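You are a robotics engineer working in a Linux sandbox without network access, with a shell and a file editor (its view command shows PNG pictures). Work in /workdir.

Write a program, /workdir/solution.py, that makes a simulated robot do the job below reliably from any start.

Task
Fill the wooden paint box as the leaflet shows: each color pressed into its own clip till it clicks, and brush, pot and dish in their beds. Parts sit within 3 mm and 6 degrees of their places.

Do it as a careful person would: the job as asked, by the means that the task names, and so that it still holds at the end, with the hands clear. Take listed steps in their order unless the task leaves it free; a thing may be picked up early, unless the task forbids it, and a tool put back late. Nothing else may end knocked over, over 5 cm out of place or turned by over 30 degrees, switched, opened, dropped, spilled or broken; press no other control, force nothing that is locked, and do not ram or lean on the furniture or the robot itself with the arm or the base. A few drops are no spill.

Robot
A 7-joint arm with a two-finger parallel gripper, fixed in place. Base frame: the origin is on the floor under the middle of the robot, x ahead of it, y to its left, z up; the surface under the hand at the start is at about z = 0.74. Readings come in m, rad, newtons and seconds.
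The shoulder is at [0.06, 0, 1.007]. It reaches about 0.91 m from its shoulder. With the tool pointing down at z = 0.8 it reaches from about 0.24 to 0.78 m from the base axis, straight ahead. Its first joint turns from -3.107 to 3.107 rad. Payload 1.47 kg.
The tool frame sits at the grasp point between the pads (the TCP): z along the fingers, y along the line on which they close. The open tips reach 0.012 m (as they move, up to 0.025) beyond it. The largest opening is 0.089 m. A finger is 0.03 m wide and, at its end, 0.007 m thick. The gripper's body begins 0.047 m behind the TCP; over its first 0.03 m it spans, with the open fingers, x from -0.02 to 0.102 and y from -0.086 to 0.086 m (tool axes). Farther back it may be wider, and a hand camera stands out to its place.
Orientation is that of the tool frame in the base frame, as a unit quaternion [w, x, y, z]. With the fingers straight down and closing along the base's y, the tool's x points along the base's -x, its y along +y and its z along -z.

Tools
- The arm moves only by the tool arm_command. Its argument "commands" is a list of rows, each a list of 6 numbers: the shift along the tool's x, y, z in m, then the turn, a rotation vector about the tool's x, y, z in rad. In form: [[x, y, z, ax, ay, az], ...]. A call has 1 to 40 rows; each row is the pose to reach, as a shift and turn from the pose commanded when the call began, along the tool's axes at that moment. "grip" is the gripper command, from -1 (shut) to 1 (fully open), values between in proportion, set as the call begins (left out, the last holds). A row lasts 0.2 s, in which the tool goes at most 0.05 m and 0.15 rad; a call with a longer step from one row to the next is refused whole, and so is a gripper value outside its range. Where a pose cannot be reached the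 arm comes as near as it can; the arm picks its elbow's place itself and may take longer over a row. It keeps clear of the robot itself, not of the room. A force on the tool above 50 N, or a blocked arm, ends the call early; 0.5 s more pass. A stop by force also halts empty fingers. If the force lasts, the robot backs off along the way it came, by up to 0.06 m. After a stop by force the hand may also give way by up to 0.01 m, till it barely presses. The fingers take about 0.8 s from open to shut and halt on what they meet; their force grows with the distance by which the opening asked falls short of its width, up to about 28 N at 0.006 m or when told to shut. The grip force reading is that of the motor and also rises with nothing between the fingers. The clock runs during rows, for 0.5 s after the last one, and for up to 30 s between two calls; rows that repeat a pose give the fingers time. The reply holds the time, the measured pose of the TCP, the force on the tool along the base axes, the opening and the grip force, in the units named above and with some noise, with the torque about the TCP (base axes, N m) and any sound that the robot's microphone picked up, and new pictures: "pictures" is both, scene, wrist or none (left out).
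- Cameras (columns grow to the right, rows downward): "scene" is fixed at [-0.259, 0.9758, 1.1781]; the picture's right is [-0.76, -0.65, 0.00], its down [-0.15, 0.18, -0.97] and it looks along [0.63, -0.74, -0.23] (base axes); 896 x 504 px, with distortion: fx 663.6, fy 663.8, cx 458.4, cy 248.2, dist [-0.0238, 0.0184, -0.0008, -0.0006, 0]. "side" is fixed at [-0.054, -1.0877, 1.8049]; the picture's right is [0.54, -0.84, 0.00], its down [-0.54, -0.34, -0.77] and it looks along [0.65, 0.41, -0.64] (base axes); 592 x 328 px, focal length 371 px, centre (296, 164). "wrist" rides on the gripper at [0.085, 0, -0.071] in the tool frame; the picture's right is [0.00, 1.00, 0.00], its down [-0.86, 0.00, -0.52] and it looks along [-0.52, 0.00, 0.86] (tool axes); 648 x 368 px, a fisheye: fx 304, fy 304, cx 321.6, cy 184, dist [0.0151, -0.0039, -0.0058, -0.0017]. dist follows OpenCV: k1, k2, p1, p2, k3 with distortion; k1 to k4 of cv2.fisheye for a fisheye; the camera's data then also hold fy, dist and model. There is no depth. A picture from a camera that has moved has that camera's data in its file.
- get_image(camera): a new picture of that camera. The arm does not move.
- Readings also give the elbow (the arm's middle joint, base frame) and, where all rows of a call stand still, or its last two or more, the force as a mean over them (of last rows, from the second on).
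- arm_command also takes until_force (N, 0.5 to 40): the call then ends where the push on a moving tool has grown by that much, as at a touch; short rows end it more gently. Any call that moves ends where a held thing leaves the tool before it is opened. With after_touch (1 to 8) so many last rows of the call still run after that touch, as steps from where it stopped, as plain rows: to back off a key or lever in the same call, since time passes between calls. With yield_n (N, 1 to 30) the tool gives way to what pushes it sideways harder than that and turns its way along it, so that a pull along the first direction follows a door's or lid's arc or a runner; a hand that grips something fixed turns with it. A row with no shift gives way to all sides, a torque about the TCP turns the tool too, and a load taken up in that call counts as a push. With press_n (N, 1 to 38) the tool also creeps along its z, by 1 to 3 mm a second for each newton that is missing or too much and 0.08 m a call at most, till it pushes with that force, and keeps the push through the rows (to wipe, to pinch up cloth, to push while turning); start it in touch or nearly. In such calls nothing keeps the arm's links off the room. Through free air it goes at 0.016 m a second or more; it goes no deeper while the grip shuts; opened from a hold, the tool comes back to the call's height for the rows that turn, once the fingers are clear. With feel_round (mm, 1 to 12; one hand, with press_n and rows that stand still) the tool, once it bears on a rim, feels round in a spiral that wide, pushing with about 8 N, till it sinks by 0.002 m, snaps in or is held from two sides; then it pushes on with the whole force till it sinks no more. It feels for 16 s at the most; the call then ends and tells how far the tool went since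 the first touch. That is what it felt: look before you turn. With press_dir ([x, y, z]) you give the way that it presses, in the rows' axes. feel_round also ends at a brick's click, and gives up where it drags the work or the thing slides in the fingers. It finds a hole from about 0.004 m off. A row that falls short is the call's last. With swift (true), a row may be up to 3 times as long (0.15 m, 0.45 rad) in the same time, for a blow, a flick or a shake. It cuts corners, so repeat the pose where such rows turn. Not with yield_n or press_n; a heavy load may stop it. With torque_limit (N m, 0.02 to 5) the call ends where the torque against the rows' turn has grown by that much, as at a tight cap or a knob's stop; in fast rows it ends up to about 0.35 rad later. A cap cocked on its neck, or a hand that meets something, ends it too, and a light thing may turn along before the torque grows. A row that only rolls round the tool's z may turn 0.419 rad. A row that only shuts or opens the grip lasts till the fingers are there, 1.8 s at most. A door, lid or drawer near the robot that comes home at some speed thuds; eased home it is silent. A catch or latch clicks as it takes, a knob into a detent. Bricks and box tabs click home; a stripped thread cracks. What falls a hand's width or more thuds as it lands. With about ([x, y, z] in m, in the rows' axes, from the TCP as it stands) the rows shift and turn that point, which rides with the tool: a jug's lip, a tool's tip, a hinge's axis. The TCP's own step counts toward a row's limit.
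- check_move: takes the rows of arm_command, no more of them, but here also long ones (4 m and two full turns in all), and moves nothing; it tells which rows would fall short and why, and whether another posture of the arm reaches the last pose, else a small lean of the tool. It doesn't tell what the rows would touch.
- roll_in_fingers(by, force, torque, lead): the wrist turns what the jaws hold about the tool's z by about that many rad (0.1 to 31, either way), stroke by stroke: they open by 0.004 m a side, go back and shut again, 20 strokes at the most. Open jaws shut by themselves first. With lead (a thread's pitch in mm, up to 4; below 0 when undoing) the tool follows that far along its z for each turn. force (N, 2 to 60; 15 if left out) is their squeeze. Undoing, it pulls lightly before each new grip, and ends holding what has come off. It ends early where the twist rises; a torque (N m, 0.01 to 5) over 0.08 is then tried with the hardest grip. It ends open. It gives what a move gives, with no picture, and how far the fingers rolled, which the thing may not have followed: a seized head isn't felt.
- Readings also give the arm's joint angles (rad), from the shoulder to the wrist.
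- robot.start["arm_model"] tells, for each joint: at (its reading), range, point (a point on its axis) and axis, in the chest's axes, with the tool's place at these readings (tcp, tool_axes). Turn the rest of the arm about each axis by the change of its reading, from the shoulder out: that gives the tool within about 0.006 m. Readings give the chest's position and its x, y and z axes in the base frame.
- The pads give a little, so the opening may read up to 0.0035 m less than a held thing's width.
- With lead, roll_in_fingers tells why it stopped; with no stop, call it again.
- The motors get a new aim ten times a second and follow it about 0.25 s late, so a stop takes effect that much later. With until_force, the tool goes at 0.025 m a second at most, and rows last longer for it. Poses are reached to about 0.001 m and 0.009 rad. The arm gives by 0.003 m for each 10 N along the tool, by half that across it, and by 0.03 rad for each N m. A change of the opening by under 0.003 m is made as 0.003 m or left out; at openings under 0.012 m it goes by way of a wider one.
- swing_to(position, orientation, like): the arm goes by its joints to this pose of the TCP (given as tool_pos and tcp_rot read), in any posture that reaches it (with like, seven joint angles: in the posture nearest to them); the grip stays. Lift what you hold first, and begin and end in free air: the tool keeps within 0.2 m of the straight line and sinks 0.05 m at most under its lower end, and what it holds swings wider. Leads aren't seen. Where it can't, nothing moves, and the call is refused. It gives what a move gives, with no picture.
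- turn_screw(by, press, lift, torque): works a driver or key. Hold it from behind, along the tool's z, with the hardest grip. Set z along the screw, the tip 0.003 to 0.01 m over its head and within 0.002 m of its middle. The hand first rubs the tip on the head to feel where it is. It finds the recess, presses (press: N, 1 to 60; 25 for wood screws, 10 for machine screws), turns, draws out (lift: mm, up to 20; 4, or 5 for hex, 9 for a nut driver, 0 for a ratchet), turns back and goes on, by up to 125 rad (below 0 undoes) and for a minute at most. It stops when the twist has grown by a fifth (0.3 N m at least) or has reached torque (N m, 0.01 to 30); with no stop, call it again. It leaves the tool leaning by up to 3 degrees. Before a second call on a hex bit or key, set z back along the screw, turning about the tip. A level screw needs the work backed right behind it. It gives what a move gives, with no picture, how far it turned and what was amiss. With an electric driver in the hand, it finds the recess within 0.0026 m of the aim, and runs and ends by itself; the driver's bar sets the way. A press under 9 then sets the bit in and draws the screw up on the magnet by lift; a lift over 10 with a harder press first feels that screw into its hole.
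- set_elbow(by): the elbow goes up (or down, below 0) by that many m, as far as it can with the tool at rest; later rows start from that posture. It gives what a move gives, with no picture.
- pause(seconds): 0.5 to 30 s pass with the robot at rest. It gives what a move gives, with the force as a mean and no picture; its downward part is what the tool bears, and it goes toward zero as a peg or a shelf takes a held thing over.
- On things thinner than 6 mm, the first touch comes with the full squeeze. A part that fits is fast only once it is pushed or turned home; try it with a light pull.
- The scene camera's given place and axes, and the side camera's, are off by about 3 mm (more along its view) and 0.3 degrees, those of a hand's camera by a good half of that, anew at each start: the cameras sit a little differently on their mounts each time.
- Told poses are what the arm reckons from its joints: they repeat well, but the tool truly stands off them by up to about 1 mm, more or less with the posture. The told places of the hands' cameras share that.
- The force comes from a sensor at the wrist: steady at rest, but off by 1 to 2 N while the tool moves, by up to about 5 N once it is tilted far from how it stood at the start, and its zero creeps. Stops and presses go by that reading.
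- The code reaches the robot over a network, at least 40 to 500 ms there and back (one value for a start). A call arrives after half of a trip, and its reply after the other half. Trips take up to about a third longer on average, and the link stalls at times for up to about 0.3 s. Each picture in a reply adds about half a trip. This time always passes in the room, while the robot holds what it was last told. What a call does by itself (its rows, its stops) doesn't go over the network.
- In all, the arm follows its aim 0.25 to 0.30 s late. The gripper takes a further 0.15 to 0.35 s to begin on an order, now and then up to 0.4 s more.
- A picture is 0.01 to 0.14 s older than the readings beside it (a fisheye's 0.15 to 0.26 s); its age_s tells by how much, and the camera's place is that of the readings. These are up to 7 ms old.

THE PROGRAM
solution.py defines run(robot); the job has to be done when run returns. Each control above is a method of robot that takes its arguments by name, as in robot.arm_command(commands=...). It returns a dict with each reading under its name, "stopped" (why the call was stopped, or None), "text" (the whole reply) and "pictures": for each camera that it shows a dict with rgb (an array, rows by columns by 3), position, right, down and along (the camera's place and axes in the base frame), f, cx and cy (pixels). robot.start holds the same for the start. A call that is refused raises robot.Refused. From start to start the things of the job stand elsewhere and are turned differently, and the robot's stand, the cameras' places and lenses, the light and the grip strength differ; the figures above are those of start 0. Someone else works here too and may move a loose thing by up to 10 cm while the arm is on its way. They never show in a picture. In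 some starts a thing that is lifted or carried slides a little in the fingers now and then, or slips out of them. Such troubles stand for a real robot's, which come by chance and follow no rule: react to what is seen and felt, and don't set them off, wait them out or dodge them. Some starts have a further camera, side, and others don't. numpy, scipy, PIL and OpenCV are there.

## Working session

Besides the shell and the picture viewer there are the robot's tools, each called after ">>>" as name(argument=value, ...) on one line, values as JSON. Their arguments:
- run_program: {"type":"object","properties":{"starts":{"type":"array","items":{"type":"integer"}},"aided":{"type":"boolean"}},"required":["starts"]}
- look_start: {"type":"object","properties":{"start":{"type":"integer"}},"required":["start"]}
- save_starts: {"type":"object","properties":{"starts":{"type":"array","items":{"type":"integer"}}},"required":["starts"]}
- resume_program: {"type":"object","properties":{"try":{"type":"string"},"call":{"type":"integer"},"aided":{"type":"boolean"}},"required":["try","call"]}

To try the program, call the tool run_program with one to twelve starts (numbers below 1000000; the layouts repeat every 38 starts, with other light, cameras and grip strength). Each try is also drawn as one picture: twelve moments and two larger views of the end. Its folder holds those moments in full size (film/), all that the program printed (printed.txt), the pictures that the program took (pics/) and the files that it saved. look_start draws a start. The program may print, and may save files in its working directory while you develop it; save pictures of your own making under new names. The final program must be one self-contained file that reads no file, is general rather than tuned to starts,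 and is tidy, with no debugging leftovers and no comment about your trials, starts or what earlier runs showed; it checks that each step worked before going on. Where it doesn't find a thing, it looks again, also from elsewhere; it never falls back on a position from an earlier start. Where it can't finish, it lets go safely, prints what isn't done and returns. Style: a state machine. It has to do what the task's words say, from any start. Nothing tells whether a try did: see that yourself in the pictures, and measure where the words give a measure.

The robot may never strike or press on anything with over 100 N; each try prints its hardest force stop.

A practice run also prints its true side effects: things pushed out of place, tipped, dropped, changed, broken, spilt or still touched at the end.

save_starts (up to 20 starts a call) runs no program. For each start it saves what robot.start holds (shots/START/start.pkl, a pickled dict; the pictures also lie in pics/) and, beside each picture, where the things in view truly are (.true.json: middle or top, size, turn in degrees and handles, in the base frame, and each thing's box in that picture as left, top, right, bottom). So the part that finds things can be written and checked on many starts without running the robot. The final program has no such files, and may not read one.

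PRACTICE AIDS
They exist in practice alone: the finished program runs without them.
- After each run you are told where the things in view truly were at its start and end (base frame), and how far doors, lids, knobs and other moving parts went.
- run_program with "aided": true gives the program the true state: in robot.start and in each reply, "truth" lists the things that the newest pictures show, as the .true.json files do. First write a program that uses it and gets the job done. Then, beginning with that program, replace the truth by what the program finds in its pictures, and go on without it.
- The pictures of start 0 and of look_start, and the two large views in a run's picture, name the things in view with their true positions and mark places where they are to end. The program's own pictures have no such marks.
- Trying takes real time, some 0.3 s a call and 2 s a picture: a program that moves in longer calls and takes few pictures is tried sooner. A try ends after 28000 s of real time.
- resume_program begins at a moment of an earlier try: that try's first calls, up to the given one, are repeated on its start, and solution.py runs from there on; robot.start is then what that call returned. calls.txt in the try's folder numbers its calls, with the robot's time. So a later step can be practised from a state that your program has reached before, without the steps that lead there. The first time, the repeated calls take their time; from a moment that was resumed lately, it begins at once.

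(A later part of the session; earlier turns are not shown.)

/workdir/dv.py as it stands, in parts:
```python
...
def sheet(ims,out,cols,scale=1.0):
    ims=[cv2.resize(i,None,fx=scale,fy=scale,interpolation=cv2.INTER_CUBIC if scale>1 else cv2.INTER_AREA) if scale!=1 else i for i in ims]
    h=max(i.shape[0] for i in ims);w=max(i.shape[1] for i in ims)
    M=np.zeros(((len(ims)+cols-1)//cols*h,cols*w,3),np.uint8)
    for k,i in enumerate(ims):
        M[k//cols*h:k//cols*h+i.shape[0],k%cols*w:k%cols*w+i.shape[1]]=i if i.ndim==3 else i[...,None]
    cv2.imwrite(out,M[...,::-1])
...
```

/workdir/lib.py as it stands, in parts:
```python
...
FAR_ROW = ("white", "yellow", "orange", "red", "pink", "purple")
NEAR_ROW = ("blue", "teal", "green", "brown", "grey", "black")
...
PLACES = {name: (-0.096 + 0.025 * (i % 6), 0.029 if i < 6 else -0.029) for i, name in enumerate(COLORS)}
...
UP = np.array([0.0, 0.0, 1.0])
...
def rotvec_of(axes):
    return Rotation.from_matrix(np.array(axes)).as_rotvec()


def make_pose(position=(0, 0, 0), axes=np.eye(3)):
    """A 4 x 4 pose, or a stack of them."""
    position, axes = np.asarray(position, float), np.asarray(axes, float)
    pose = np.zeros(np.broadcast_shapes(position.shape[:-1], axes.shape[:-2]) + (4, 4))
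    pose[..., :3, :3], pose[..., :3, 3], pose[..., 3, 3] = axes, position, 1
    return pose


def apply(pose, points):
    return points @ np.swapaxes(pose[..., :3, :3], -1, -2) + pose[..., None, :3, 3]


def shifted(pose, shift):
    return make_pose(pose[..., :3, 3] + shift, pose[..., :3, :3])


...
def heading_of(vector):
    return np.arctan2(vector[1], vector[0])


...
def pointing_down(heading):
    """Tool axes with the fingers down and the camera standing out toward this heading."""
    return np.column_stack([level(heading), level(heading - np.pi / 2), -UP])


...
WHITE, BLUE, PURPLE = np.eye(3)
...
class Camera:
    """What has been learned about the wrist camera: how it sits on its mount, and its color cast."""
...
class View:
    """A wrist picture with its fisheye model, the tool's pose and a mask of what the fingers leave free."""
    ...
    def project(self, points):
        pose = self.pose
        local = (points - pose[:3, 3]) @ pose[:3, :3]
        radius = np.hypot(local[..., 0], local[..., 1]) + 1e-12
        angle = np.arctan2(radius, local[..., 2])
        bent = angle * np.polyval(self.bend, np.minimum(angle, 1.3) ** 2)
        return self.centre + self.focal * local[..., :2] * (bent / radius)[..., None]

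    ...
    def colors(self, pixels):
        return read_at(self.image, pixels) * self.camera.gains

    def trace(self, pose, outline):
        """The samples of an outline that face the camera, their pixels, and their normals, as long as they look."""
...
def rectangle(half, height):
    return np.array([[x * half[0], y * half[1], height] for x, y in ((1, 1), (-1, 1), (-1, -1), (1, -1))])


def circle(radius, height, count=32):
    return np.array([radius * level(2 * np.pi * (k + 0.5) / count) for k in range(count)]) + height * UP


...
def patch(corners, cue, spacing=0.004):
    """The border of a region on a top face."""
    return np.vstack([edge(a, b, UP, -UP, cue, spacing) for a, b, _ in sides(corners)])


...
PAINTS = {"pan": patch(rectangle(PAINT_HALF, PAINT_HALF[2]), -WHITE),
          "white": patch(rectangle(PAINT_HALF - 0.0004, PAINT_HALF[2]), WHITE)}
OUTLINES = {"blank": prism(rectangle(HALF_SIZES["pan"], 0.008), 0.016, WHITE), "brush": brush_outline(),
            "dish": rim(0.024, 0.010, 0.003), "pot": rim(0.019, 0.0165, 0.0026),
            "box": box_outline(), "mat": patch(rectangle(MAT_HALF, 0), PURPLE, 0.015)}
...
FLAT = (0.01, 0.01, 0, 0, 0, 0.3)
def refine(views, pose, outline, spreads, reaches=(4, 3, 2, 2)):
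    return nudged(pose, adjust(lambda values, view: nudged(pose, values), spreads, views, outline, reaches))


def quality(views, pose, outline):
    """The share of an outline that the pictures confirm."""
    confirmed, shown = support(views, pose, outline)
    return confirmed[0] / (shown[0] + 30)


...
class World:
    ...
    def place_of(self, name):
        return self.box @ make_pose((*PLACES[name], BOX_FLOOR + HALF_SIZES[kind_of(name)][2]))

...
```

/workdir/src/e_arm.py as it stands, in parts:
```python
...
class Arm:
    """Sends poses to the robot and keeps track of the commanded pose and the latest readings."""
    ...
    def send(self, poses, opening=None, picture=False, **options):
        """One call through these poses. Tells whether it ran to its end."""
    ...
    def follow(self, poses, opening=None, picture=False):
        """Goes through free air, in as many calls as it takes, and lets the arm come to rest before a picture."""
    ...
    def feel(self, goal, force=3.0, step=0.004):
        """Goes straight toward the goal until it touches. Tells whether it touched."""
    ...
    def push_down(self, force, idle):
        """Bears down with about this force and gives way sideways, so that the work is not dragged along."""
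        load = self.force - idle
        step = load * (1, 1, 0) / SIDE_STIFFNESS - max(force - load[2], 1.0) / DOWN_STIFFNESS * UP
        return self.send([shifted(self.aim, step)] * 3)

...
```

```bash
cd /workdir; ls runs/011_start0; grep -v "^      " runs/011_start0/log.txt | cut -c1-170 | head -150
```

```text
calls.txt
film
film.png
log.txt
pics
pics.pkl
printed.txt
solution.py
== find_the_box None t 0.0 call 1
   box [0.5363, 0.0484, 0.7487] -89.88
== survey None t 36.5 call 11
== clarify None t 82.5 call 24
   thing brush [0.6748, 0.3151, 0.7585] tilt 2 None None
   thing pan [0.4417, 0.3147, 0.7567] tilt 0 [0.4697, 0.2302, 0.0581] pink
   thing pan [0.4527, -0.2443, 0.7567] tilt 0 [-1.1286, -0.0074, -0.3535] teal
   thing pan [0.4414, 0.4006, 0.7567] tilt 0 [0.1461, -1.2371, -0.0589] yellow
   thing pan [0.435, -0.1086, 0.7529] tilt 15 [-0.7091, -0.615, -0.369] green
   thing pan [0.5676, 0.4021, 0.7567] tilt 0 [0.3993, -0.3668, -0.6458] brown
   thing pan [0.6482, 0.0483, 0.7567] tilt 0 [-0.6005, 0.6378, -0.3418] blue
   thing pan [0.5024, 0.3946, 0.7567] tilt 0 [0.0297, 0.0065, -1.1917] black
   thing pan [0.3234, 0.2343, 0.7477] tilt 0 [1.2986, -0.1221, -0.4704] red
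   thing pan [0.3742, 0.0594, 0.7477] tilt 0 [0.5618, -1.2291, -0.2099] orange
   thing pan [0.6565, 0.1317, 0.7567] tilt 0 [0.5042, 0.8303, -0.294] purple
   thing pan [0.3515, -0.1256, 0.7477] tilt 0 [-0.0215, 0.0449, -0.2432] grey
   thing white [0.5464, -0.2917, 0.7567] tilt 0 [0.005, -0.0082, 0.1555] white
   thing dish [0.6346, -0.1977, 0.7587] tilt 0 None None
   doubts [[0.1914, -0.0339, 0.7597], [0.1917, -0.2339, 0.7597], [0.1918, -0.2979, 0.7597], [0.191, 0.2901, 0.7597], [0.1909, 0.3561, 0.7597], [0.1908, 0.4061, 0.7597], [
== inspect white t 204.2 call 54
   thing white [0.5464, -0.2919, 0.7567] tilt 0 [0.0054, -0.0089, 0.1733] white
== take white t 218.9 call 57
   held q 0.7 vs [0.44, -2.35] 
   grasp True 0.032 0.043 0.0 gap 0.032 [-0.0025, 0.0, 0.0239]
== carry white t 232.7 call 61
   held q 0.62 vs [1.71, 0.32] 1.79
== insert white t 236.6 call 62
== press white t 267.8 call 84
== check_one white t 281.4 call 93
   sits white True [0.8, -1.9, 0.0] 0.2 0.67
   box [0.5369, 0.0485, 0.7487] -89.86
== inspect yellow t 286.1 call 94
   thing pan [0.4416, 0.4005, 0.7567] tilt 0 [0.1562, -1.8288, -0.181] yellow
== take yellow t 298.4 call 97
   held q 0.83 vs [0.27, -0.16] 
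   grasp True 0.032 0.043 0.0 gap 0.032 [-0.0022, 0.0, 0.0235]
== carry yellow t 314.4 call 102
   held q 0.83 vs [3.16, -0.11] 3.2
== set_down yellow t 317.7 call 103
== inspect yellow t 330.4 call 109
   thing pan [0.5524, 0.2489, 0.7567] tilt 0 [0.1544, -1.7746, -0.0903] yellow
== take yellow t 341.4 call 112
   held q 0.83 vs [0.12, 1.31] 
   grasp True 0.032 0.043 0.0 gap 0.032 [-0.0026, 0.0, 0.0242]
== carry yellow t 357.6 call 117
   held q 0.86 vs [-2.95, -0.03] 2.96
== set_down yellow t 360.0 call 118
== inspect yellow t 371.3 call 124
   thing pan [0.5524, 0.2493, 0.7567] tilt 0 [0.1566, -1.769, -0.1283] yellow
== take yellow t 382.2 call 127
   held q 0.85 vs [-2.01, 0.79] 
   grasp True 0.032 0.043 0.0 gap 0.032 [-0.0028, 0.0, 0.0238]
== carry yellow t 398.4 call 132
   held q 0.83 vs [3.77, -0.17] 3.78
== set_down yellow t 400.9 call 133
== inspect yellow t 412.0 call 139
   thing pan [0.5524, 0.2492, 0.7567] tilt 0 [0.1555, -1.772, -0.1371] yellow
== take yellow t 422.9 call 142
   held q 0.83 vs [0.13, 0.28] 
   grasp True 0.032 0.043 0.0 gap 0.032 [-0.0028, 0.0, 0.0239]
== carry yellow t 438.9 call 147
   held q 0.83 vs [1.42, -0.03] 1.42
== insert yellow t 441.3 call 148
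== press yellow t 472.7 call 170
== check_one yellow t 484.6 call 178
   sits yellow True [-0.3, 0.1, 0.0] 0.2 0.84
   box [0.5369, 0.0482, 0.7487] -89.92
== inspect orange t 489.3 call 179
   thing pan [0.3745, 0.0589, 0.7477] tilt 0 [0.5656, -1.2882, -0.2708] orange
== take orange t 502.4 call 182
   held q 0.84 vs [-1.05, 0.52] 
   grasp True 0.032 0.043 0.0 gap 0.032 [-0.0024, 0.0, 0.0237]
== carry orange t 517.6 call 187
   held q 0.85 vs [0.16, -0.14] 0.65
== insert orange t 520.4 call 188
== press orange t 551.5 call 210
== check_one orange t 566.2 call 220
   sits orange True [-0.3, 0.1, 0.0] 0.2 0.85
   box [0.5376, 0.0481, 0.7487] -89.98
== inspect red t 570.8 call 221
   thing pan [0.3233, 0.234, 0.7477] tilt 0 [1.448, -0.2274, -0.6474] red
== take red t 583.0 call 224
   held q 0.75 vs [0.0, -0.08] 
   grasp True 0.032 0.043 0.0 gap 0.032 [-0.0028, 0.0, 0.0238]
== carry red t 594.5 call 228
   held q 0.76 vs [5.17, 0.0] 5.19
== set_down red t 600.5 call 229
== inspect red t 612.8 call 235
   thing pan [0.552, 0.2454, 0.7567] tilt 0 [1.4333, -0.2137, -0.5769] red
== take red t 623.7 call 238
   held q 0.85 vs [-1.93, 0.06] 
   grasp True 0.032 0.043 0.0 gap 0.032 [-0.0032, 0.0, 0.0239]
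== carry red t 639.7 call 243
   held q 0.86 vs [0.64, -0.37] 0.82
== insert red t 642.4 call 244
== press red t 673.5 call 266
== check_one red t 686.3 call 274
   sits red True [-0.1, -0.1, 0.0] 0.0 0.86
   box [0.5375, 0.0485, 0.7487] -89.94
== inspect pink t 691.0 call 275
   thing pan [0.4414, 0.3146, 0.7567] tilt 0 [0.5237, 0.2559, -0.062] pink
== take pink t 703.3 call 278
   held q 0.82 vs [0.09, 0.5] 
   grasp True 0.032 0.043 0.0 gap 0.032 [-0.002, 0.0, 0.0232]
== carry pink t 716.8 call 282
   held q 0.73 vs [5.76, -0.5] 5.78
== set_down pink t 720.8 call 283
== inspect pink t 732.3 call 289
   thing pan [0.5335, -0.151, 0.7567] tilt 0 [0.4897, 0.2428, -0.0497] pink
== take pink t 743.0 call 292
   held q 0.83 vs [0.05, -0.11] 
   grasp True 0.032 0.043 0.0 gap 0.032 [-0.0021, 0.0, 0.024]
== carry pink t 759.0 call 297
   held q 0.79 vs [-0.47, -0.46] 0.75
== insert pink t 761.9 call 298
!! Setback('it does not go in') time_s: 802.5 / tool_pos: [0.5663, 0.0455, 0.8107] / tcp_rot: [0.002, 0.707, -0.707, 0.002] / contact_force: [0.1, 0.4, -0.1] / moment: [-
== recover pink t 802.5 call 327
== set_down pink t 811.5 call 331
== inspect pink t 823.8 call 337
   thing pan [0.4916, 0.2467, 0.7567] tilt 0 [0.511, 0.2484, 0.0009] pink
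== take pink t 836.6 call 340
   held q 0.78 vs [-0.01, -0.05] 
   grasp True 0.032 0.043 0.0 gap 0.032 [-0.0027, 0.0, 0.0241]
== carry pink t 848.5 call 344
   held q 0.82 vs [4.75, -0.44] 4.77
== set_down pink t 853.7 call 345
== inspect pink t 865.2 call 351
   thing pan [0.5329, -0.1527, 0.7567] tilt 0 [0.4947, 0.2448, -0.0218] pink
== take pink t 875.9 call 354
   held q 0.85 vs [-4.84, 0.48] 
   grasp True 0.032 0.043 0.0 gap 0.032 [-0.0027, 0.0, 0.0243]
== carry pink t 891.9 call 359
   held q 0.67 vs [-0.12, -0.01] 0.34
== insert pink t 894.7 call 360
!! Setback('it does not go in') time_s: 935.5 / tool_pos: [0.5666, 0.0444, 0.8106] / tcp_rot: [-0.002, 0.707, -0.707, -0.003] / contact_force: [0.1, 0.2, 0.0] / moment: [
== recover pink t 935.5 call 389
== set_down pink t 944.9 call 393
== inspect pink t 958.5 call 399
   thing pan [0.491, 0.2468, 0.7567] tilt 0 [0.5113, 0.2473, -0.0049] pink
== take pink t 971.3 call 402
   held q 0.73 vs [-0.06, 0.4] 
   grasp True 0.032 0.043 0.0 gap 0.032 [-0.0028, 0.0, 0.024]
== carry pink t 983.3 call 406
   held q 0.73 vs [5.07, -0.18] 5.08
== set_down pink t 988.6 call 407
== inspect pink t 1000.0 call 413
   thing pan [0.5332, -0.153, 0.7567] tilt 0 [0.493, 0.2402, -0.032] pink
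== take pink t 1010.7 call 416
   held q 0.85 vs [-4.57, 0.46] 
   grasp True 0.032 0.043 0.0 gap 0.032 [-0.0026, 0.0, 0.0243]
```

View /workdir/runs/011_start0/film.png

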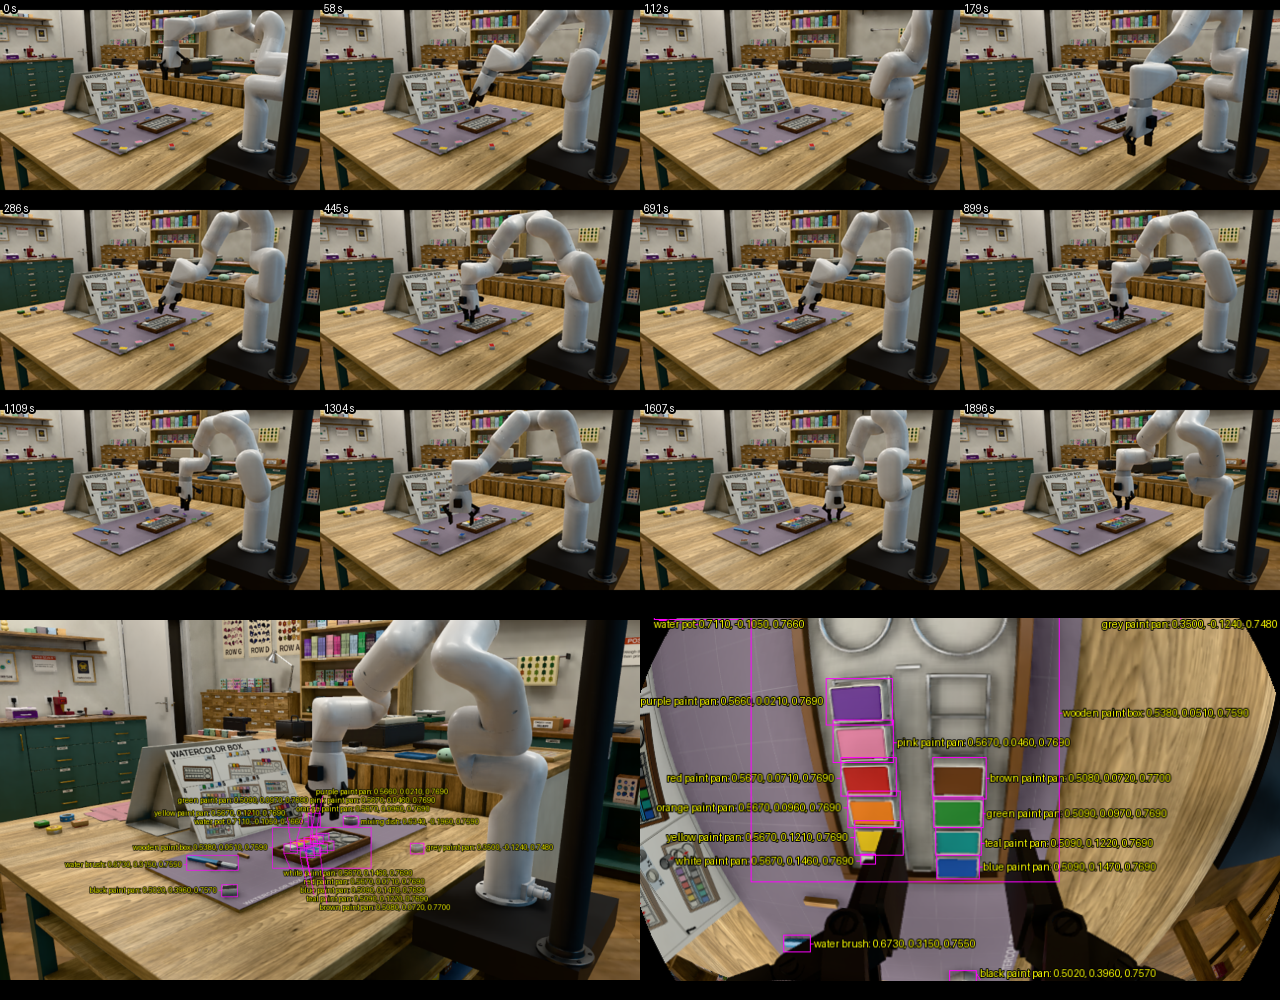

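```bash
cd /workdir; cat > rv.py <<'E'
import pickle,glob,sys
from lib import *
from dv import sheet
def load(run):
    d=glob.glob(f'runs/*{run}*')[0]
    P=pickle.load(open(d+'/pics.pkl','rb'))
    return P
def view(p):
    pic=dict(p['picture']); pic['rgb']=cv2.imdecode(pic['rgb'],cv2.IMREAD_COLOR)
    v=View(pic,p['tool'],p['opening'],Camera(p['mount'],p['gains'])); v.rgb=pic['rgb']; return v
def drawn(v,items,c=None,r=(70,70),k=2,mask=False):
    im=v.rgb.copy()
    if mask: im[v.free==0]//=2; im[v.free==0]+=np.array([60,0,0],np.uint8)
    if c is None: o=np.zeros(2); 
    else:
        c=v.project(np.array(c)).round().astype(int); o=c-r
        im=cv2.copyMakeBorder(im,400,400,400,400,cv2.BORDER_CONSTANT)[o[1]+400:o[1]+400+2*r[1],o[0]+400:o[0]+400+2*r[0]]
    im=cv2.resize(im,None,fx=k,fy=k,interpolation=cv2.INTER_CUBIC)
    for pose,outline in items:
        _,px,_=v.trace(pose,outline)
        for p in (px-o+0.5)*k-0.5: cv2.circle(im,tuple((p*8).round().astype(int).tolist()),7,(0,255,0),-1,cv2.LINE_AA,3)
    return im
if __name__=='__main__':
    P=load(sys.argv[1]); I=[int(a) for a in sys.argv[2:]]
    sheet([view(P[i]).rgb for i in I],'v/a.png',2 if len(I)<=6 else 3,1 if len(I)<=6 else 0.7)
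E
python - <<'E'
from rv import *
P=load('011_start0'); ims=[]
for i,p in enumerate(P):
    if p['held'] is not None and p['state'].split()[0] in('take','carry') and p['state'].split()[1] in('yellow','red','pink') and len(ims)<16:
        v=view(p); ims.append(drawn(v,[(v.tool@p['held'],PAINTS['pan'])],(v.tool@p['held'])[:3,3],(75,55),2,True)); print(i,p['state'],end='; ')
sheet(ims,'v/a.png',4)
E
echo; awk '/== insert white/,/== check_one white/' runs/011_start0/log.txt | cut -c1-150;  awk '/== insert pink t 761/,/== recover/' runs/011_start0/log.txt | cut -c1-130
```

```text
48 take yellow; 49 carry yellow; 53 take yellow; 54 carry yellow; 58 take yellow; 59 carry yellow; 63 take yellow; 64 carry yellow; 75 take red; 76 carry red; 80 take red; 81 carry red; 86 take pink; 87 carry pink; 91 take pink; 92 carry pink; 
== insert white t 236.6 call 62
      [0.5651, 0.1414, 0.8125] [0.5, -0.1, 19.9] F [0.2, 0.2, 0.1] gap 0.032  
      [0.5648, 0.1419, 0.806] [-0.2, -0.3, 13.4] F [0.3, 0.0, 0.3] gap 0.032  
      [0.5656, 0.1419, 0.802] [-0.0, 0.3, 9.4] F [0.2, 0.1, 0.1] gap 0.032  
      [0.5656, 0.142, 0.7969] [-0.3, 0.5, 4.3] F [-0.1, -0.1, 0.6] gap 0.032 stopped in row 5: the force on the tool changed by as much a 
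      [0.5656, 0.1423, 0.8109] [-0.6, 0.5, 18.3] F [0.2, 0.1, 0.0] gap 0.032  
      [0.5654, 0.1403, 0.8062] [1.4, 0.3, 13.6] F [0.2, 0.1, 0.1] gap 0.032  
      [0.5655, 0.1408, 0.8014] [1.1, 0.2, 8.8] F [-0.2, 0.3, 0.2] gap 0.032  
      [0.565, 0.1405, 0.7967] [1.3, -0.2, 4.1] F [0.3, 0.5, 0.3] gap 0.032 stopped in row 5: the force on the tool changed by as much a 
      [0.5649, 0.1405, 0.8105] [1.3, -0.3, 17.9] F [0.1, 0.0, -0.1] gap 0.032  
      [0.5655, 0.1434, 0.8063] [-1.7, 0.4, 13.7] F [0.0, 0.0, 0.2] gap 0.032  
      [0.5649, 0.1425, 0.8017] [-0.6, -0.4, 9.1] F [0.3, -0.1, 0.1] gap 0.032  
      [0.5654, 0.1424, 0.7968] [-0.6, 0.3, 4.2] F [-0.5, 0.2, 0.8] gap 0.032 stopped in row 5: the force on the tool changed by as much a 
      [0.5654, 0.1431, 0.8109] [-1.3, 0.3, 18.3] F [0.3, -0.1, -0.2] gap 0.032  
      [0.5652, 0.1414, 0.8061] [0.4, 0.1, 13.5] F [0.1, 0.0, 0.0] gap 0.032  
      [0.567, 0.1419, 0.8015] [0.0, 1.7, 8.9] F [0.2, 0.0, 0.2] gap 0.032  
      [0.5675, 0.1417, 0.7974] [0.0, 2.4, 4.8] F [0.2, 0.2, 0.9] gap 0.032 stopped in row 5: the force on the tool changed by as much a 
      [0.5665, 0.1419, 0.8116] [-0.1, 1.4, 19.0] F [0.2, 0.1, 0.1] gap 0.032  
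      [0.5637, 0.1412, 0.8058] [0.6, -1.5, 13.2] F [0.2, 0.1, 0.0] gap 0.032  
      [0.5645, 0.143, 0.8018] [-1.2, -0.6, 9.2] F [0.2, 0.1, 0.3] gap 0.032  
      [0.5644, 0.142, 0.7938] [-0.1, -0.9, 1.2] F [0.2, 0.1, 0.8] gap 0.032 stopped in row 6: the force on the tool changed by as much a 
      [0.5644, 0.142, 0.7937] [-0.1, -0.9, 1.1] F [0.3, 0.1, 0.4] gap 0.0428  
      [0.5644, 0.1418, 0.8189]  F [0.2, 0.1, -0.1] gap 0.0428  
== press white t 267.8 call 84
      [0.5644, 0.1418, 0.8189]  F [0.3, 0.1, -0.0] gap 0.0  
      [0.5651, 0.1414, 0.8097]  F [0.1, 0.1, 0.3] gap 0.0  
      [0.566, 0.1417, 0.8027]  F [0.0, 0.3, 0.6] gap 0.0 stopped in row 6: the force on the tool changed by as much a 
      [0.5658, 0.1418, 0.8026]  F [0.4, -0.3, 5.0] gap 0.0  
      [0.5661, 0.1417, 0.8024]  F [-2.7, -0.7, 11.0] gap 0.0  
      [0.5663, 0.1417, 0.8023]  F [-6.1, -1.5, 18.4] gap 0.0  
      [0.5664, 0.1416, 0.8022]  F [-6.6, -1.1, 22.1] gap 0.0  
      [0.566, 0.1414, 0.8013]  F [-6.8, -1.8, 25.6] gap 0.0  ['heard: snap']
      [0.565, 0.1421, 0.8315]  F [0.1, 0.0, -0.1] gap 0.0  
== check_one white t 281.4 call 93
== insert pink t 761.9 call 298
      [0.5671, 0.0421, 0.8129] [0.3, 0.7, 20.2] F [0.1, 0.3, 0.1] gap 0.032  
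      [0.5662, 0.0427, 0.8057] [-0.2, -0.3, 13.0] F [0.2, 0.4, -0.1] gap 0.032  
      [0.5672, 0.042, 0.8016] [0.5, 0.7, 8.9] F [0.1, 0.3, 0.0] gap 0.032  
      [0.5668, 0.0425, 0.7971] [-0.0, 0.3, 4.4] F [-0.2, 0.4, 0.3] gap 0.032 stopped in row 5: the force on the tool changed by as
      [0.5667, 0.0425, 0.811] [-0.0, 0.2, 18.3] F [0.3, 0.4, -0.1] gap 0.032  
      [0.5663, 0.0409, 0.8062] [1.6, -0.2, 13.5] F [0.5, 0.3, 0.1] gap 0.032  
      [0.5667, 0.0417, 0.802] [0.8, 0.1, 9.3] F [0.2, 0.3, 0.0] gap 0.032  
      [0.5665, 0.0419, 0.7971] [0.3, -0.0, 4.4] F [-0.4, 0.7, 0.2] gap 0.032 stopped in row 5: the force on the tool changed by as
      [0.5669, 0.0408, 0.8111] [1.4, 0.4, 18.4] F [0.0, 0.6, -0.3] gap 0.032  
      [0.5661, 0.0439, 0.8058] [-1.4, -0.5, 13.1] F [0.1, 0.2, 0.0] gap 0.032  
      [0.5661, 0.0441, 0.8019] [-1.6, -0.5, 9.2] F [0.1, 0.5, 0.0] gap 0.032  
      [0.5663, 0.0437, 0.7966] [-1.4, -0.1, 3.9] F [-0.2, 0.6, 0.1] gap 0.032 stopped in row 5: the force on the tool changed by a
      [0.5662, 0.0437, 0.8106] [-1.3, -0.1, 17.9] F [0.3, 0.3, -0.1] gap 0.032  
      [0.5675, 0.0422, 0.8064] [0.4, 1.0, 13.7] F [0.1, 0.2, 0.0] gap 0.032  
      [0.5678, 0.0423, 0.8015] [0.2, 1.2, 8.8] F [0.3, 0.4, 0.1] gap 0.032  
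      [0.5673, 0.0425, 0.7977] [0.0, 0.7, 5.0] F [-0.1, 0.3, 0.2] gap 0.032 stopped in row 5: the force on the tool changed by as 
      [0.5678, 0.0427, 0.8118] [-0.4, 1.2, 19.1] F [0.1, 0.4, 0.0] gap 0.032  
      [0.5646, 0.0427, 0.8058] [-0.2, -1.8, 13.1] F [0.0, 0.4, -0.1] gap 0.032  
      [0.5659, 0.0419, 0.8016] [0.6, -0.8, 8.9] F [0.3, 0.4, 0.1] gap 0.032  
      [0.5662, 0.0427, 0.7965] [-0.2, -0.2, 3.8] F [-0.2, 0.6, 0.3] gap 0.032 stopped in row 6: the force on the tool changed by a
      [0.5659, 0.0427, 0.8106] [-0.2, -0.5, 17.9] F [-0.1, 0.4, -0.4] gap 0.032  
      [0.5665, 0.0403, 0.8064] [2.0, -0.1, 13.7] F [0.1, 0.3, -0.2] gap 0.032  
      [0.5664, 0.0397, 0.801] [2.9, -0.2, 8.3] F [-0.1, 0.4, 0.0] gap 0.032  
      [0.5666, 0.04, 0.7978] [2.3, 0.1, 5.1] F [-0.1, 0.7, 0.6] gap 0.032 stopped in row 5: the force on the tool changed by as mu
      [0.5663, 0.04, 0.8119] [2.3, -0.2, 19.2] F [-0.1, 0.2, 0.2] gap 0.032  
      [0.5667, 0.0445, 0.806] [-1.9, 0.1, 13.3] F [-0.1, 0.4, -0.1] gap 0.032  
      [0.5666, 0.0443, 0.8017] [-2.0, 0.1, 9.0] F [0.0, 0.6, 0.0] gap 0.032  
      [0.5668, 0.0449, 0.797] [-2.3, 0.2, 4.3] F [-0.5, 0.1, 0.3] gap 0.032 stopped in row 5: the force on the tool changed by as 
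      [0.5663, 0.0455, 0.8107] [-2.9, -0.2, 18.0] F [0.1, 0.4, -0.1] gap 0.032  
!! Setback('it does not go in') time_s: 802.5 / tool_pos: [0.5663, 0.0455, 0.8107] / tcp_rot: [0.002, 0.707, -0.707, 0.002] / cont
== recover pink t 802.5 call 327
```

View /workdir/v/a.png

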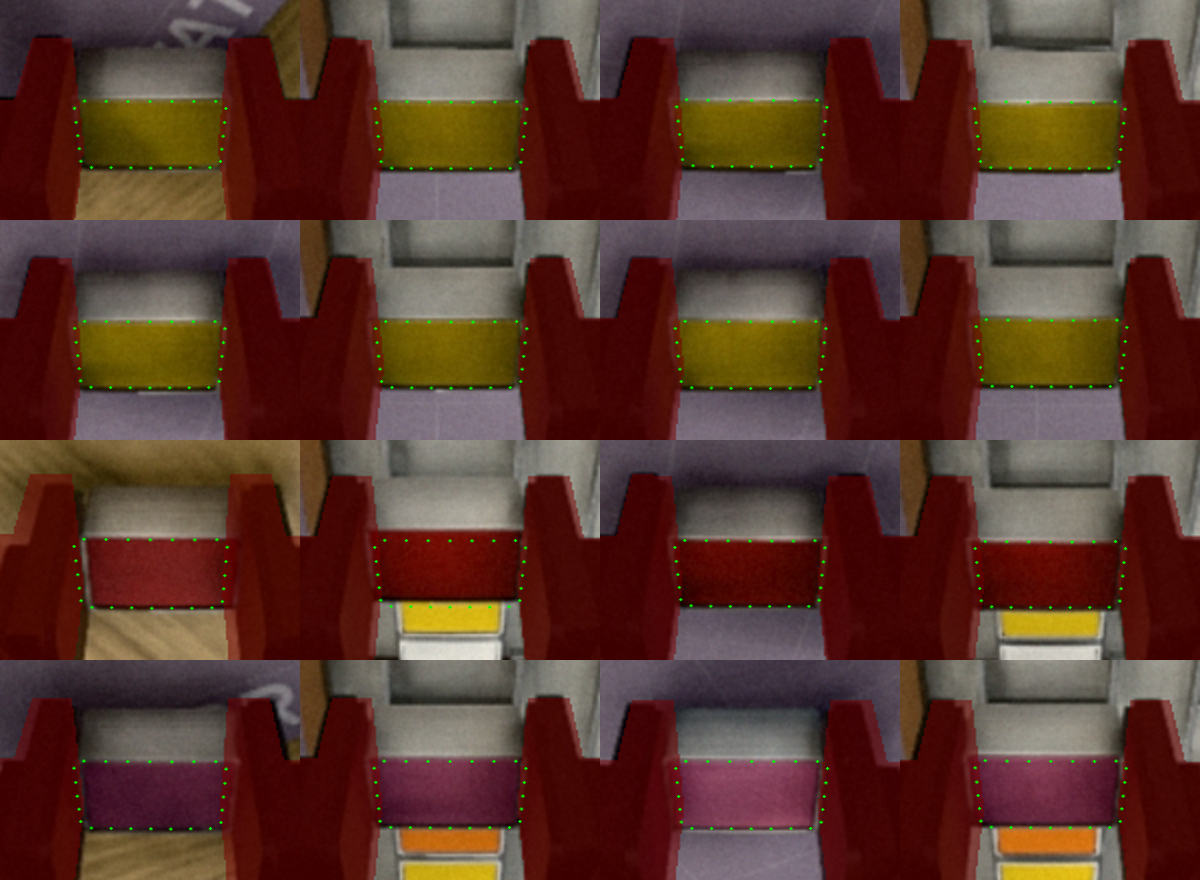

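```bash
cd /workdir; sed -n 59,63p runs/011_start0/calls.txt; cat > dev_ins.py <<'E'

def run(robot):
    arm=Arm(robot)
    seat=make_pose((0.5646,0.1420,0.7926),pointing_down(np.radians(-89.88)))
    U,Vv=np.array([0,-1.,0]),np.array([1.,0,0])
    def rel(): d=(arm.tool-seat)[:3,3]; return (np.array([d@U,d@Vv,d[2]])*1e3).round(1).tolist()
    def box():
        r=robot.get_image(camera='scene'); return [(t['centre'],t['yaw']) for t in r.get('truth',[]) if 'box' in t['name']]
    for mode in ('push','round'):
      for du,dv in ((0.9,0),(-1.3,0),(0,1.3),(1.3,-1.3),(-2,0.5)):
        g=shifted(seat,(du*U+dv*Vv)*1e-3)
        arm.follow([shifted(g,0.014*UP)]); arm.follow([shifted(g,0.009*UP)])
        idle=arm.force
        arm.feel(shifted(g,-0.002*UP),step=0.002); out=[mode,(du,dv),rel()]
        t0=arm.reply['time_s']
        if mode=='push':
            for f in (4,7,10):
                arm.push_down(f,idle); out+=[rel(),arm.force.round(1).tolist()]
                if rel()[2]<2.5: break
        else:
            arm.send([arm.aim]*3,press_n=8,feel_round=3); out+=[rel(),arm.force.round(1).tolist(),round(arm.reply['time_s']-t0,1),[l for l in arm.reply['text'].splitlines() if ':' not in l[:16] or l.startswith(('heard','stopped'))]]
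            arm.aim=arm.tool
        print(*out,arm.snaps)
        arm.send([shifted(arm.aim,0.006*UP),shifted(arm.aim,0.02*UP)])
      print(box())
E
cat lib.py src/e_arm.py dev_ins.py > solution.py
```

```text
59 230.7 s arm_command
60 232.7 s arm_command
61 236.6 s arm_command
62 238.0 s arm_command
63 239.3 s arm_command
```

>>> resume_program(try="011_start0", call=61, aided=true)

```text
start 0: the program crashed; ended at 333 s after 48 calls; force stops 0; side effects: wc white is still touched; picture: runs/012_start0/film.png
truly, at the start (base frame, m): water pot middle [0.71, -0.105, 0.766], turned 35.0 degrees; mixing dish middle [0.633, -0.196, 0.759], turned -48.0 degrees; water brush middle [0.672, 0.315, 0.755], turned -166.0 degrees; white paint pan middle [0.545, -0.29, 0.757], turned 100.0 degrees; yellow paint pan middle [0.44, 0.402, 0.757], turned -57.0 degrees; orange paint pan middle [0.373, 0.061, 0.748], turned -62.0 degrees; red paint pan middle [0.322, 0.236, 0.748], turned 49.0 degrees; pink paint pan middle [0.44, 0.316, 0.757], turned -21.0 degrees; purple paint pan middle [0.655, 0.133, 0.757], turned 179.0 degrees; blue paint pan middle [0.646, 0.049, 0.757], turned 173.0 degrees; teal paint pan middle [0.451, -0.243, 0.757], turned 161.0 degrees; green paint pan middle [0.431, -0.106, 0.757], turned -35.0 degrees; brown paint pan middle [0.566, 0.403, 0.757], turned -43.0 degrees; grey paint pan middle [0.35, -0.124, 0.748], turned 166.0 degrees; black paint pan middle [0.501, 0.396, 0.757], turned 140.0 degrees; wooden paint box middle [0.535, 0.05, 0.759], turned -90.0 degrees
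truly, at the end (base frame, m): water pot middle [0.71, -0.105, 0.766], turned 35.0 degrees; mixing dish middle [0.633, -0.196, 0.759], turned -49.0 degrees; water brush middle [0.672, 0.315, 0.755], turned -166.0 degrees; white paint pan middle [0.563, 0.148, 0.779], turned 91.0 degrees; yellow paint pan middle [0.44, 0.402, 0.757], turned -57.0 degrees; orange paint pan middle [0.373, 0.061, 0.748], turned -62.0 degrees; red paint pan middle [0.322, 0.236, 0.748], turned 49.0 degrees; pink paint pan middle [0.44, 0.316, 0.757], turned -21.0 degrees; purple paint pan middle [0.655, 0.133, 0.757], turned 179.0 degrees; blue paint pan middle [0.646, 0.049, 0.757], turned 173.0 degrees; teal paint pan middle [0.451, -0.243, 0.757], turned 161.0 degrees; green paint pan middle [0.431, -0.106, 0.757], turned -35.0 degrees; brown paint pan middle [0.566, 0.403, 0.757], turned -43.0 degrees; grey paint pan middle [0.35, -0.124, 0.748], turned 166.0 degrees; black paint pan middle [0.501, 0.396, 0.757], turned 140.0 degrees; wooden paint box middle [0.535, 0.052, 0.765], turned -89.0 degrees
push (0.9, 0) [0.9, 0.2, 3.0] [0.8, 0.1, 1.4] [-0.2, 0.5, 0.6] 0
push (-1.3, 0) [-0.8, 0.7, 4.0] [-0.8, 1.0, 3.9] [0.1, -0.3, 2.2] [-0.7, 1.0, 3.9] [-0.6, -1.5, 6.6] [-0.6, 1.0, 3.8] [-0.9, -1.1, 9.7] 0
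push (0, 1.3) [0.4, 1.5, 4.7] [0.3, 1.6, 4.7] [-2.1, -0.4, 4.0] [0.2, 1.5, 4.7] [-2.3, -1.3, 6.0] [0.3, 1.4, 4.5] [-2.4, -1.0, 8.9] 0
push (1.3, -1.3) [0.6, -0.6, 3.4] [0.6, -0.6, 2.4] [2.3, 1.9, 0.7] 0
push (-2, 0.5) [-1.2, 1.0, 4.3] [-1.2, 0.9, 4.3] [0.9, -1.7, 2.5] [-1.2, 0.9, 4.3] [-0.5, -2.6, 6.6] [-1.1, 1.0, 4.1] [-2.6, -2.2, 8.9] 0
[([0.535, 0.05, 0.759], -90.0)]
round (0.9, 0) [0.4, -0.1, 1.3] [1.0, -1.7, 1.5] [-2.0, -0.1, 7.6] 6.1 ["joints allow a turn about the tool's z of: [1.92, -5.585]", 'the tool went since the first touch: [-0.0018, -0.0004, 0.0002]', 'stopped in row 3: it sank and bears again, or is held from two sides; the commanded pose is now the measured one'] 0
round (-1.3, 0) [-1.7, 0.8, 4.8] [0.5, -2.1, 0.1] [-0.4, -1.0, 7.6] 9.3 ["joints allow a turn about the tool's z of: [1.92, -5.585]", 'the tool went since the first touch: [-0.0038, -0.0016, -0.0048]', 'heard: snap', 'stopped in row 3: it sank and bears again, or is held from two sides; the commanded pose is now the measured one'] 1
round (0, 1.3) [-0.6, 2.0, 0.4] [0.4, -0.9, -0.5] [-0.3, -0.2, 7.7] 17.4 ["joints allow a turn about the tool's z of: [1.92, -5.585]", 'the tool went since the first touch: [-0.0028, -0.0009, -0.0011]'] 1
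Traceback (most recent call last):
  File "solution.py", line 1206, in run
    arm.follow([shifted(g,0.014*UP)]); arm.follow([shifted(g,0.009*UP)])
    ~~~~~~~~~~^^^^^^^^^^^^^^^^^^^^^^^
  File "solution.py", line 1158, in follow
    raise Setback(f"the arm did not get there ({self.reply['stopped'] or 'out of reach'})")
<run_path>.Setback: the arm did not get there (out of reach)
```

```bash
cd /workdir; cat > ins.sh <<'E'
awk '/^== insert/{printf "\n%s: ",$3; f=1; next} /^==/{f=0} f&&/stopped in row/{match($0,/\] \[[^]]*\]/); printf "%s ",substr($0,RSTART+2,RLENGTH-2)}' $1/log.txt | sed 's/, /,/g'; echo
E
sh ins.sh runs/011_start0; python - <<'E'
from rv import *
P=load('011_start0')
print('mount',(P[-1]['mount'][:3,3]*1e3).round(2),np.degrees(rotvec_of(P[-1]['mount'][:3,:3])).round(2))
last=None
for i,p in enumerate(P):
    st=p['state'].split()[0]
    if st in('find_the_box','check_one','carry') and i<100 and i>0:
        v=view(p); v.camera.mount=P[-1]['mount']
        b=refine([v],P[i+1]['box'],OUTLINES['box'],FLAT,(8,5,3,2)); b2=refine([v],b,OUTLINES['box'],(0.01,0.01,0.01,0,0,0.3),(3,2,2))
        print(i,p['state'],(b[:2,3]*1e3).round(1),np.degrees(heading_of(b[:3,0])).round(2),quality([v],b,OUTLINES['box']).round(2),'zfree',(b2[:3,3]*1e3).round(1),np.round(p['joints'],1))
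E
```

```text
white: [-0.3,0.5,4.3] [1.3,-0.2,4.1] [-0.6,0.3,4.2] [0.0,2.4,4.8] [-0.1,-0.9,1.2] 
yellow: [-0.1,0.2,4.3] [1.5,-0.1,4.0] [-0.9,-0.2,3.8] [0.2,1.5,5.2] [0.1,-0.9,1.4] 
orange: [0.2,0.0,3.8] [1.0,-0.3,3.5] [-0.9,-0.3,3.8] [0.4,0.1,4.1] [-0.3,-1.0,1.3] 
red: [-0.7,-0.4,3.7] [0.9,-0.2,3.7] [-0.9,-0.5,3.3] [-0.3,0.7,4.5] [-0.0,-1.1,1.2] 
pink: [-0.0,0.3,4.4] [0.3,-0.0,4.4] [-1.4,-0.1,3.9] [0.0,0.7,5.0] [-0.2,-0.2,3.8] [2.3,0.1,5.1] [-2.3,0.2,4.3] 
pink: [0.1,-0.0,4.0] [1.7,0.3,5.1] [-1.3,-0.0,4.3] [-0.4,1.8,4.8] [-0.7,-0.6,3.2] [2.0,0.7,5.1] [-2.1,0.2,3.7] 
pink: [-0.2,-0.5,3.3] [0.8,0.4,4.2] [-1.3,-0.5,1.9] 
purple: [-0.6,-0.8,2.7] 
blue: [-0.2,-0.1,4.2] [1.4,-0.3,4.0] [-0.9,-0.2,3.9] [0.3,1.5,4.8] [-0.1,-1.6,3.3] [1.7,-0.3,4.0] [-2.7,0.3,4.9] 
blue: [0.3,-0.7,3.5] [1.0,-0.2,3.7] [-1.0,0.0,4.3] [-0.2,0.7,4.3] [-0.0,-0.8,1.4] 
teal: [0.2,0.1,3.8] [0.9,0.2,3.9] [-0.8,-0.5,3.5] [-0.3,1.4,5.0] [-0.1,-1.2,1.4] 
green: [0.3,-0.0,4.2] [0.7,0.0,4.2] [-0.7,-0.2,3.9] [-0.0,1.5,5.1] [0.1,-1.0,1.8] 
brown: [0.1,0.2,4.3] [1.6,-0.3,3.8] [-0.9,0.3,4.0] [0.0,1.3,4.9] [-0.3,-1.5,3.4] [2.1,0.2,4.2] [-2.2,0.0,4.9] 
mount [ 1.04 -0.28  0.54] [-0.16 -0.09 -0.09]
1 find_the_box None [536.4  48.6] -89.9 0.97 zfree [536.4  48.5 748.9] [ 0.2  0.2 -0.2  2.2  0.1  0.7  1.6]
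2 find_the_box None [536.5  48.3] -89.87 0.97 zfree [536.4  48.3 748.5] [ 0.1  0.2  0.   2.1 -0.   0.8  0.1]
3 find_the_box None [536.4  48.4] -89.88 0.97 zfree [536.4  48.4 748.9] [ 0.   0.2  0.1  2.2 -0.   0.7 -0.6]
4 find_the_box None [536.4  48.4] -89.92 0.97 zfree [536.4  48.4 748.7] [-0.1  0.2  0.2  2.2 -0.1  0.7 -1.4]
5 find_the_box None [536.3  48.3] -89.88 0.98 zfree [536.3  48.4 749.1] [0.  0.  0.1 2.6 0.  0.1 0.1]
43 carry white [536.5  48.3] -89.82 0.89 zfree [536.5  48.4 748.7] [ 0.9  0.5 -0.7  2.   0.4  0.8  1.5]
44 check_one white [536.9  48.5] -89.86 0.98 zfree [537.   48.5 748.9] [ 0.7  0.  -0.6  2.6  0.   0.1  0.1]
49 carry yellow [536.8  48. ] -89.92 0.88 zfree [536.8  48.2 748.5] [ 0.8  0.4 -0.6  2.   0.4  0.8  1.6]
54 carry yellow [536.5  48.3] -89.91 0.88 zfree [536.5  48.3 748.8] [ 0.9  0.4 -0.7  2.   0.4  0.8  1.5]
59 carry yellow [536.9  48. ] -89.92 0.88 zfree [536.9  48.4 748.4] [ 0.8  0.4 -0.6  2.   0.3  0.8  1.6]
64 carry yellow [536.9  47.9] -89.91 0.89 zfree [536.8  48.2 748.4] [ 0.8  0.4 -0.6  2.   0.3  0.8  1.6]
65 check_one yellow [536.9  48.2] -89.92 0.98 zfree [536.9  48.2 748.9] [ 0.7  0.  -0.6  2.6  0.   0.1  0.1]
70 carry orange [536.9  48.7] -89.93 0.93 zfree [536.8  48.9 748.6] [ 0.6  0.4 -0.4  2.   0.2  0.8  1.6]
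71 check_one orange [537.6  48.1] -89.98 0.98 zfree [537.6  48.2 749. ] [ 0.4  0.  -0.3  2.6  0.   0.1  0.1]
76 carry red [537.1  49.6] -89.96 0.94 zfree [537.1  49.7 748.7] [ 0.5  0.3 -0.4  2.1  0.2  0.8  1.6]
81 carry red [537.1  49.5] -89.97 0.94 zfree [537.1  49.7 748.5] [ 0.5  0.3 -0.3  2.1  0.2  0.8  1.6]
82 check_one red [537.5  48.5] -89.94 0.97 zfree [537.5  48.5 748.9] [ 0.3  0.  -0.2  2.6  0.   0.1  0.1]
87 carry pink [537.3  49.2] -90.0 0.9 zfree [537.3  49.3 748.6] [ 0.3  0.3 -0.2  2.1  0.1  0.8  1.6]
92 carry pink [537.5  49.9] -90.0 0.91 zfree [537.5  50.  748.7] [ 0.3  0.3 -0.3  2.1  0.1  0.8  1.6]
98 carry pink [537.2  50.1] -89.94 0.91 zfree [537.3  49.8 748.9] [ 0.5  0.4 -0.5  2.1  0.2  0.8  1.5]
```

```bash
cd /workdir; python - <<'E'
from rv import *
P=load('011_start0'); ims=[]
for i in (49,64,70,81,92):
    p=P[i]; v=view(p); v.free[:]=1; pose=v.tool@p['held']; name=p['state'].split()[1]
    # horizontal profile across paint and across side wall
    for z,x in ((0.0075,0.0),(-0.003,0.011)):
        ys=np.arange(-0.02,0.0201,0.0001); sgn=np.sign(p['held'][0,0])
        pts=apply(v.tool,np.column_stack([np.full_like(ys,p['held'][0,3]+x),ys,np.full_like(ys,p['held'][2,3]-z)]))
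        c=v.colors(v.project(pts)); g=(c.max(1)-c.min(1)) if x==0 else c.mean(1)
        d=np.gradient(cv2.GaussianBlur(g[:,None],(0,0),2)[:,0])
        a,b=ys[d[:100].argmax()],ys[300+d[300:].argmin()]
        print(i,name,'paint' if x==0 else 'wall',round(a*1e3,1),round(b*1e3,1),'mid',round((a+b)*500,2),end=' | ')
    print()
    W=World(p['box'],p['mat'])
    slots=np.vstack([patch(rectangle((0.0115,0.0165),0.005)+W.place_of(n)[:3,3]*0+np.r_[PLACES[n],0.012],WHITE,0.003) for n in FAR_ROW+NEAR_ROW])
    if i in(49,92): ims.append(drawn(v,[(P[i+1]['box'],slots),(P[i+1]['box'],OUTLINES['box'])],pose[:3,3]+[-0.02,-0.03,0],(150,130),2.2))
sheet(ims,'v/a.png',2)
E
```

```text
49 yellow paint -15.3 13.5 mid -0.9 | 49 yellow wall -17.1 15.0 mid -1.05 | 
64 yellow paint -15.4 13.3 mid -1.05 | 64 yellow wall -17.3 15.0 mid -1.15 | 
70 orange paint -15.1 13.7 mid -0.7 | 70 orange wall -16.9 15.3 mid -0.8 | 
81 red paint -15.1 13.5 mid -0.8 | 81 red wall -17.1 15.3 mid -0.9 | 
92 pink paint -15.8 13.0 mid -1.4 | 92 pink wall -17.5 14.7 mid -1.4 | 
```

View /workdir/v/a.png

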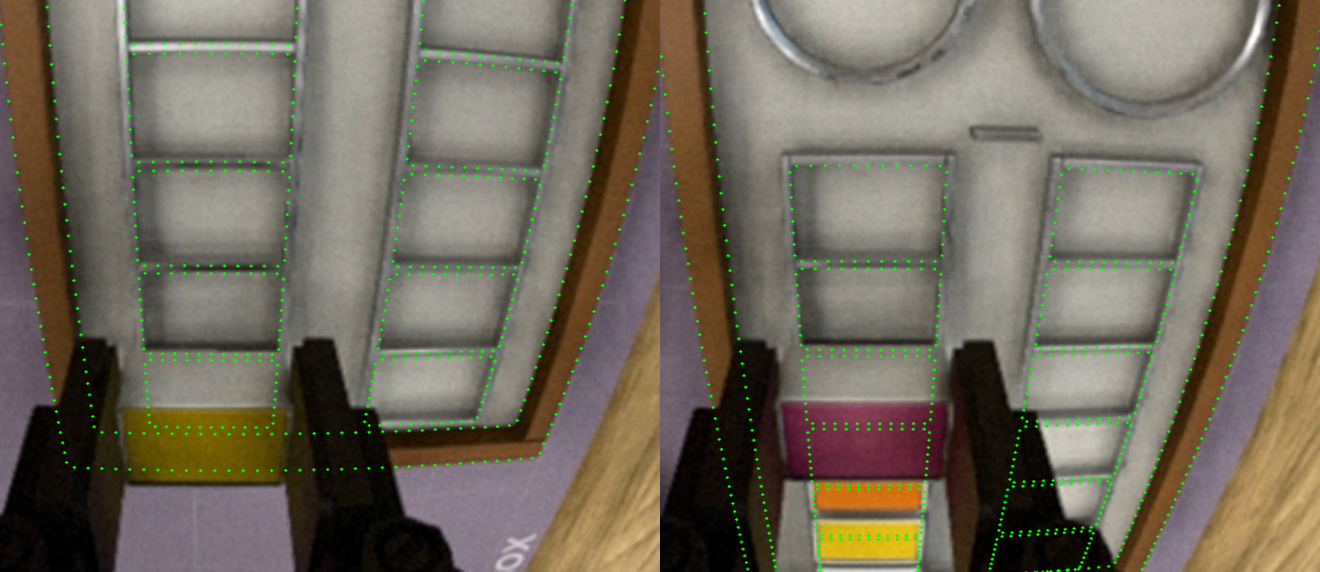

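```bash
cd /workdir; python - <<'E'
from rv import *
P=load('011_start0'); ims=[]
I=[i for i,p in enumerate(P) if p['state'].endswith('white')]; print([(i,P[i]['state']) for i in I])
for i in I[-3:]+[65]:
    p=P[i]; v=view(p)
    W=World(P[i+1]['box'],p['mat'])
    pose=v.tool@p['held'] if p['held'] is not None else W.place_of('white')
    a=drawn(v,[],pose[:3,3],(50,45),4); g=a.astype(float); lo,hi=np.percentile(g,25),np.percentile(g,99.5)
    ims.append(np.clip((g-lo)/(hi-lo)*255,0,255).astype(np.uint8))
    if i!=65: ims.append(drawn(v,[(shifted(pose,-0.001*v.tool[:3,1]*(p['held'] is not None)),OUTLINES['white'])],pose[:3,3],(50,45),4))
sheet([ims[k] for k in (0,2,4,1,3,6)],'v/a.png',3)
E
```

```text
[(39, 'inspect white'), (40, 'inspect white'), (41, 'take white'), (42, 'take white'), (43, 'carry white'), (44, 'check_one white')]
```

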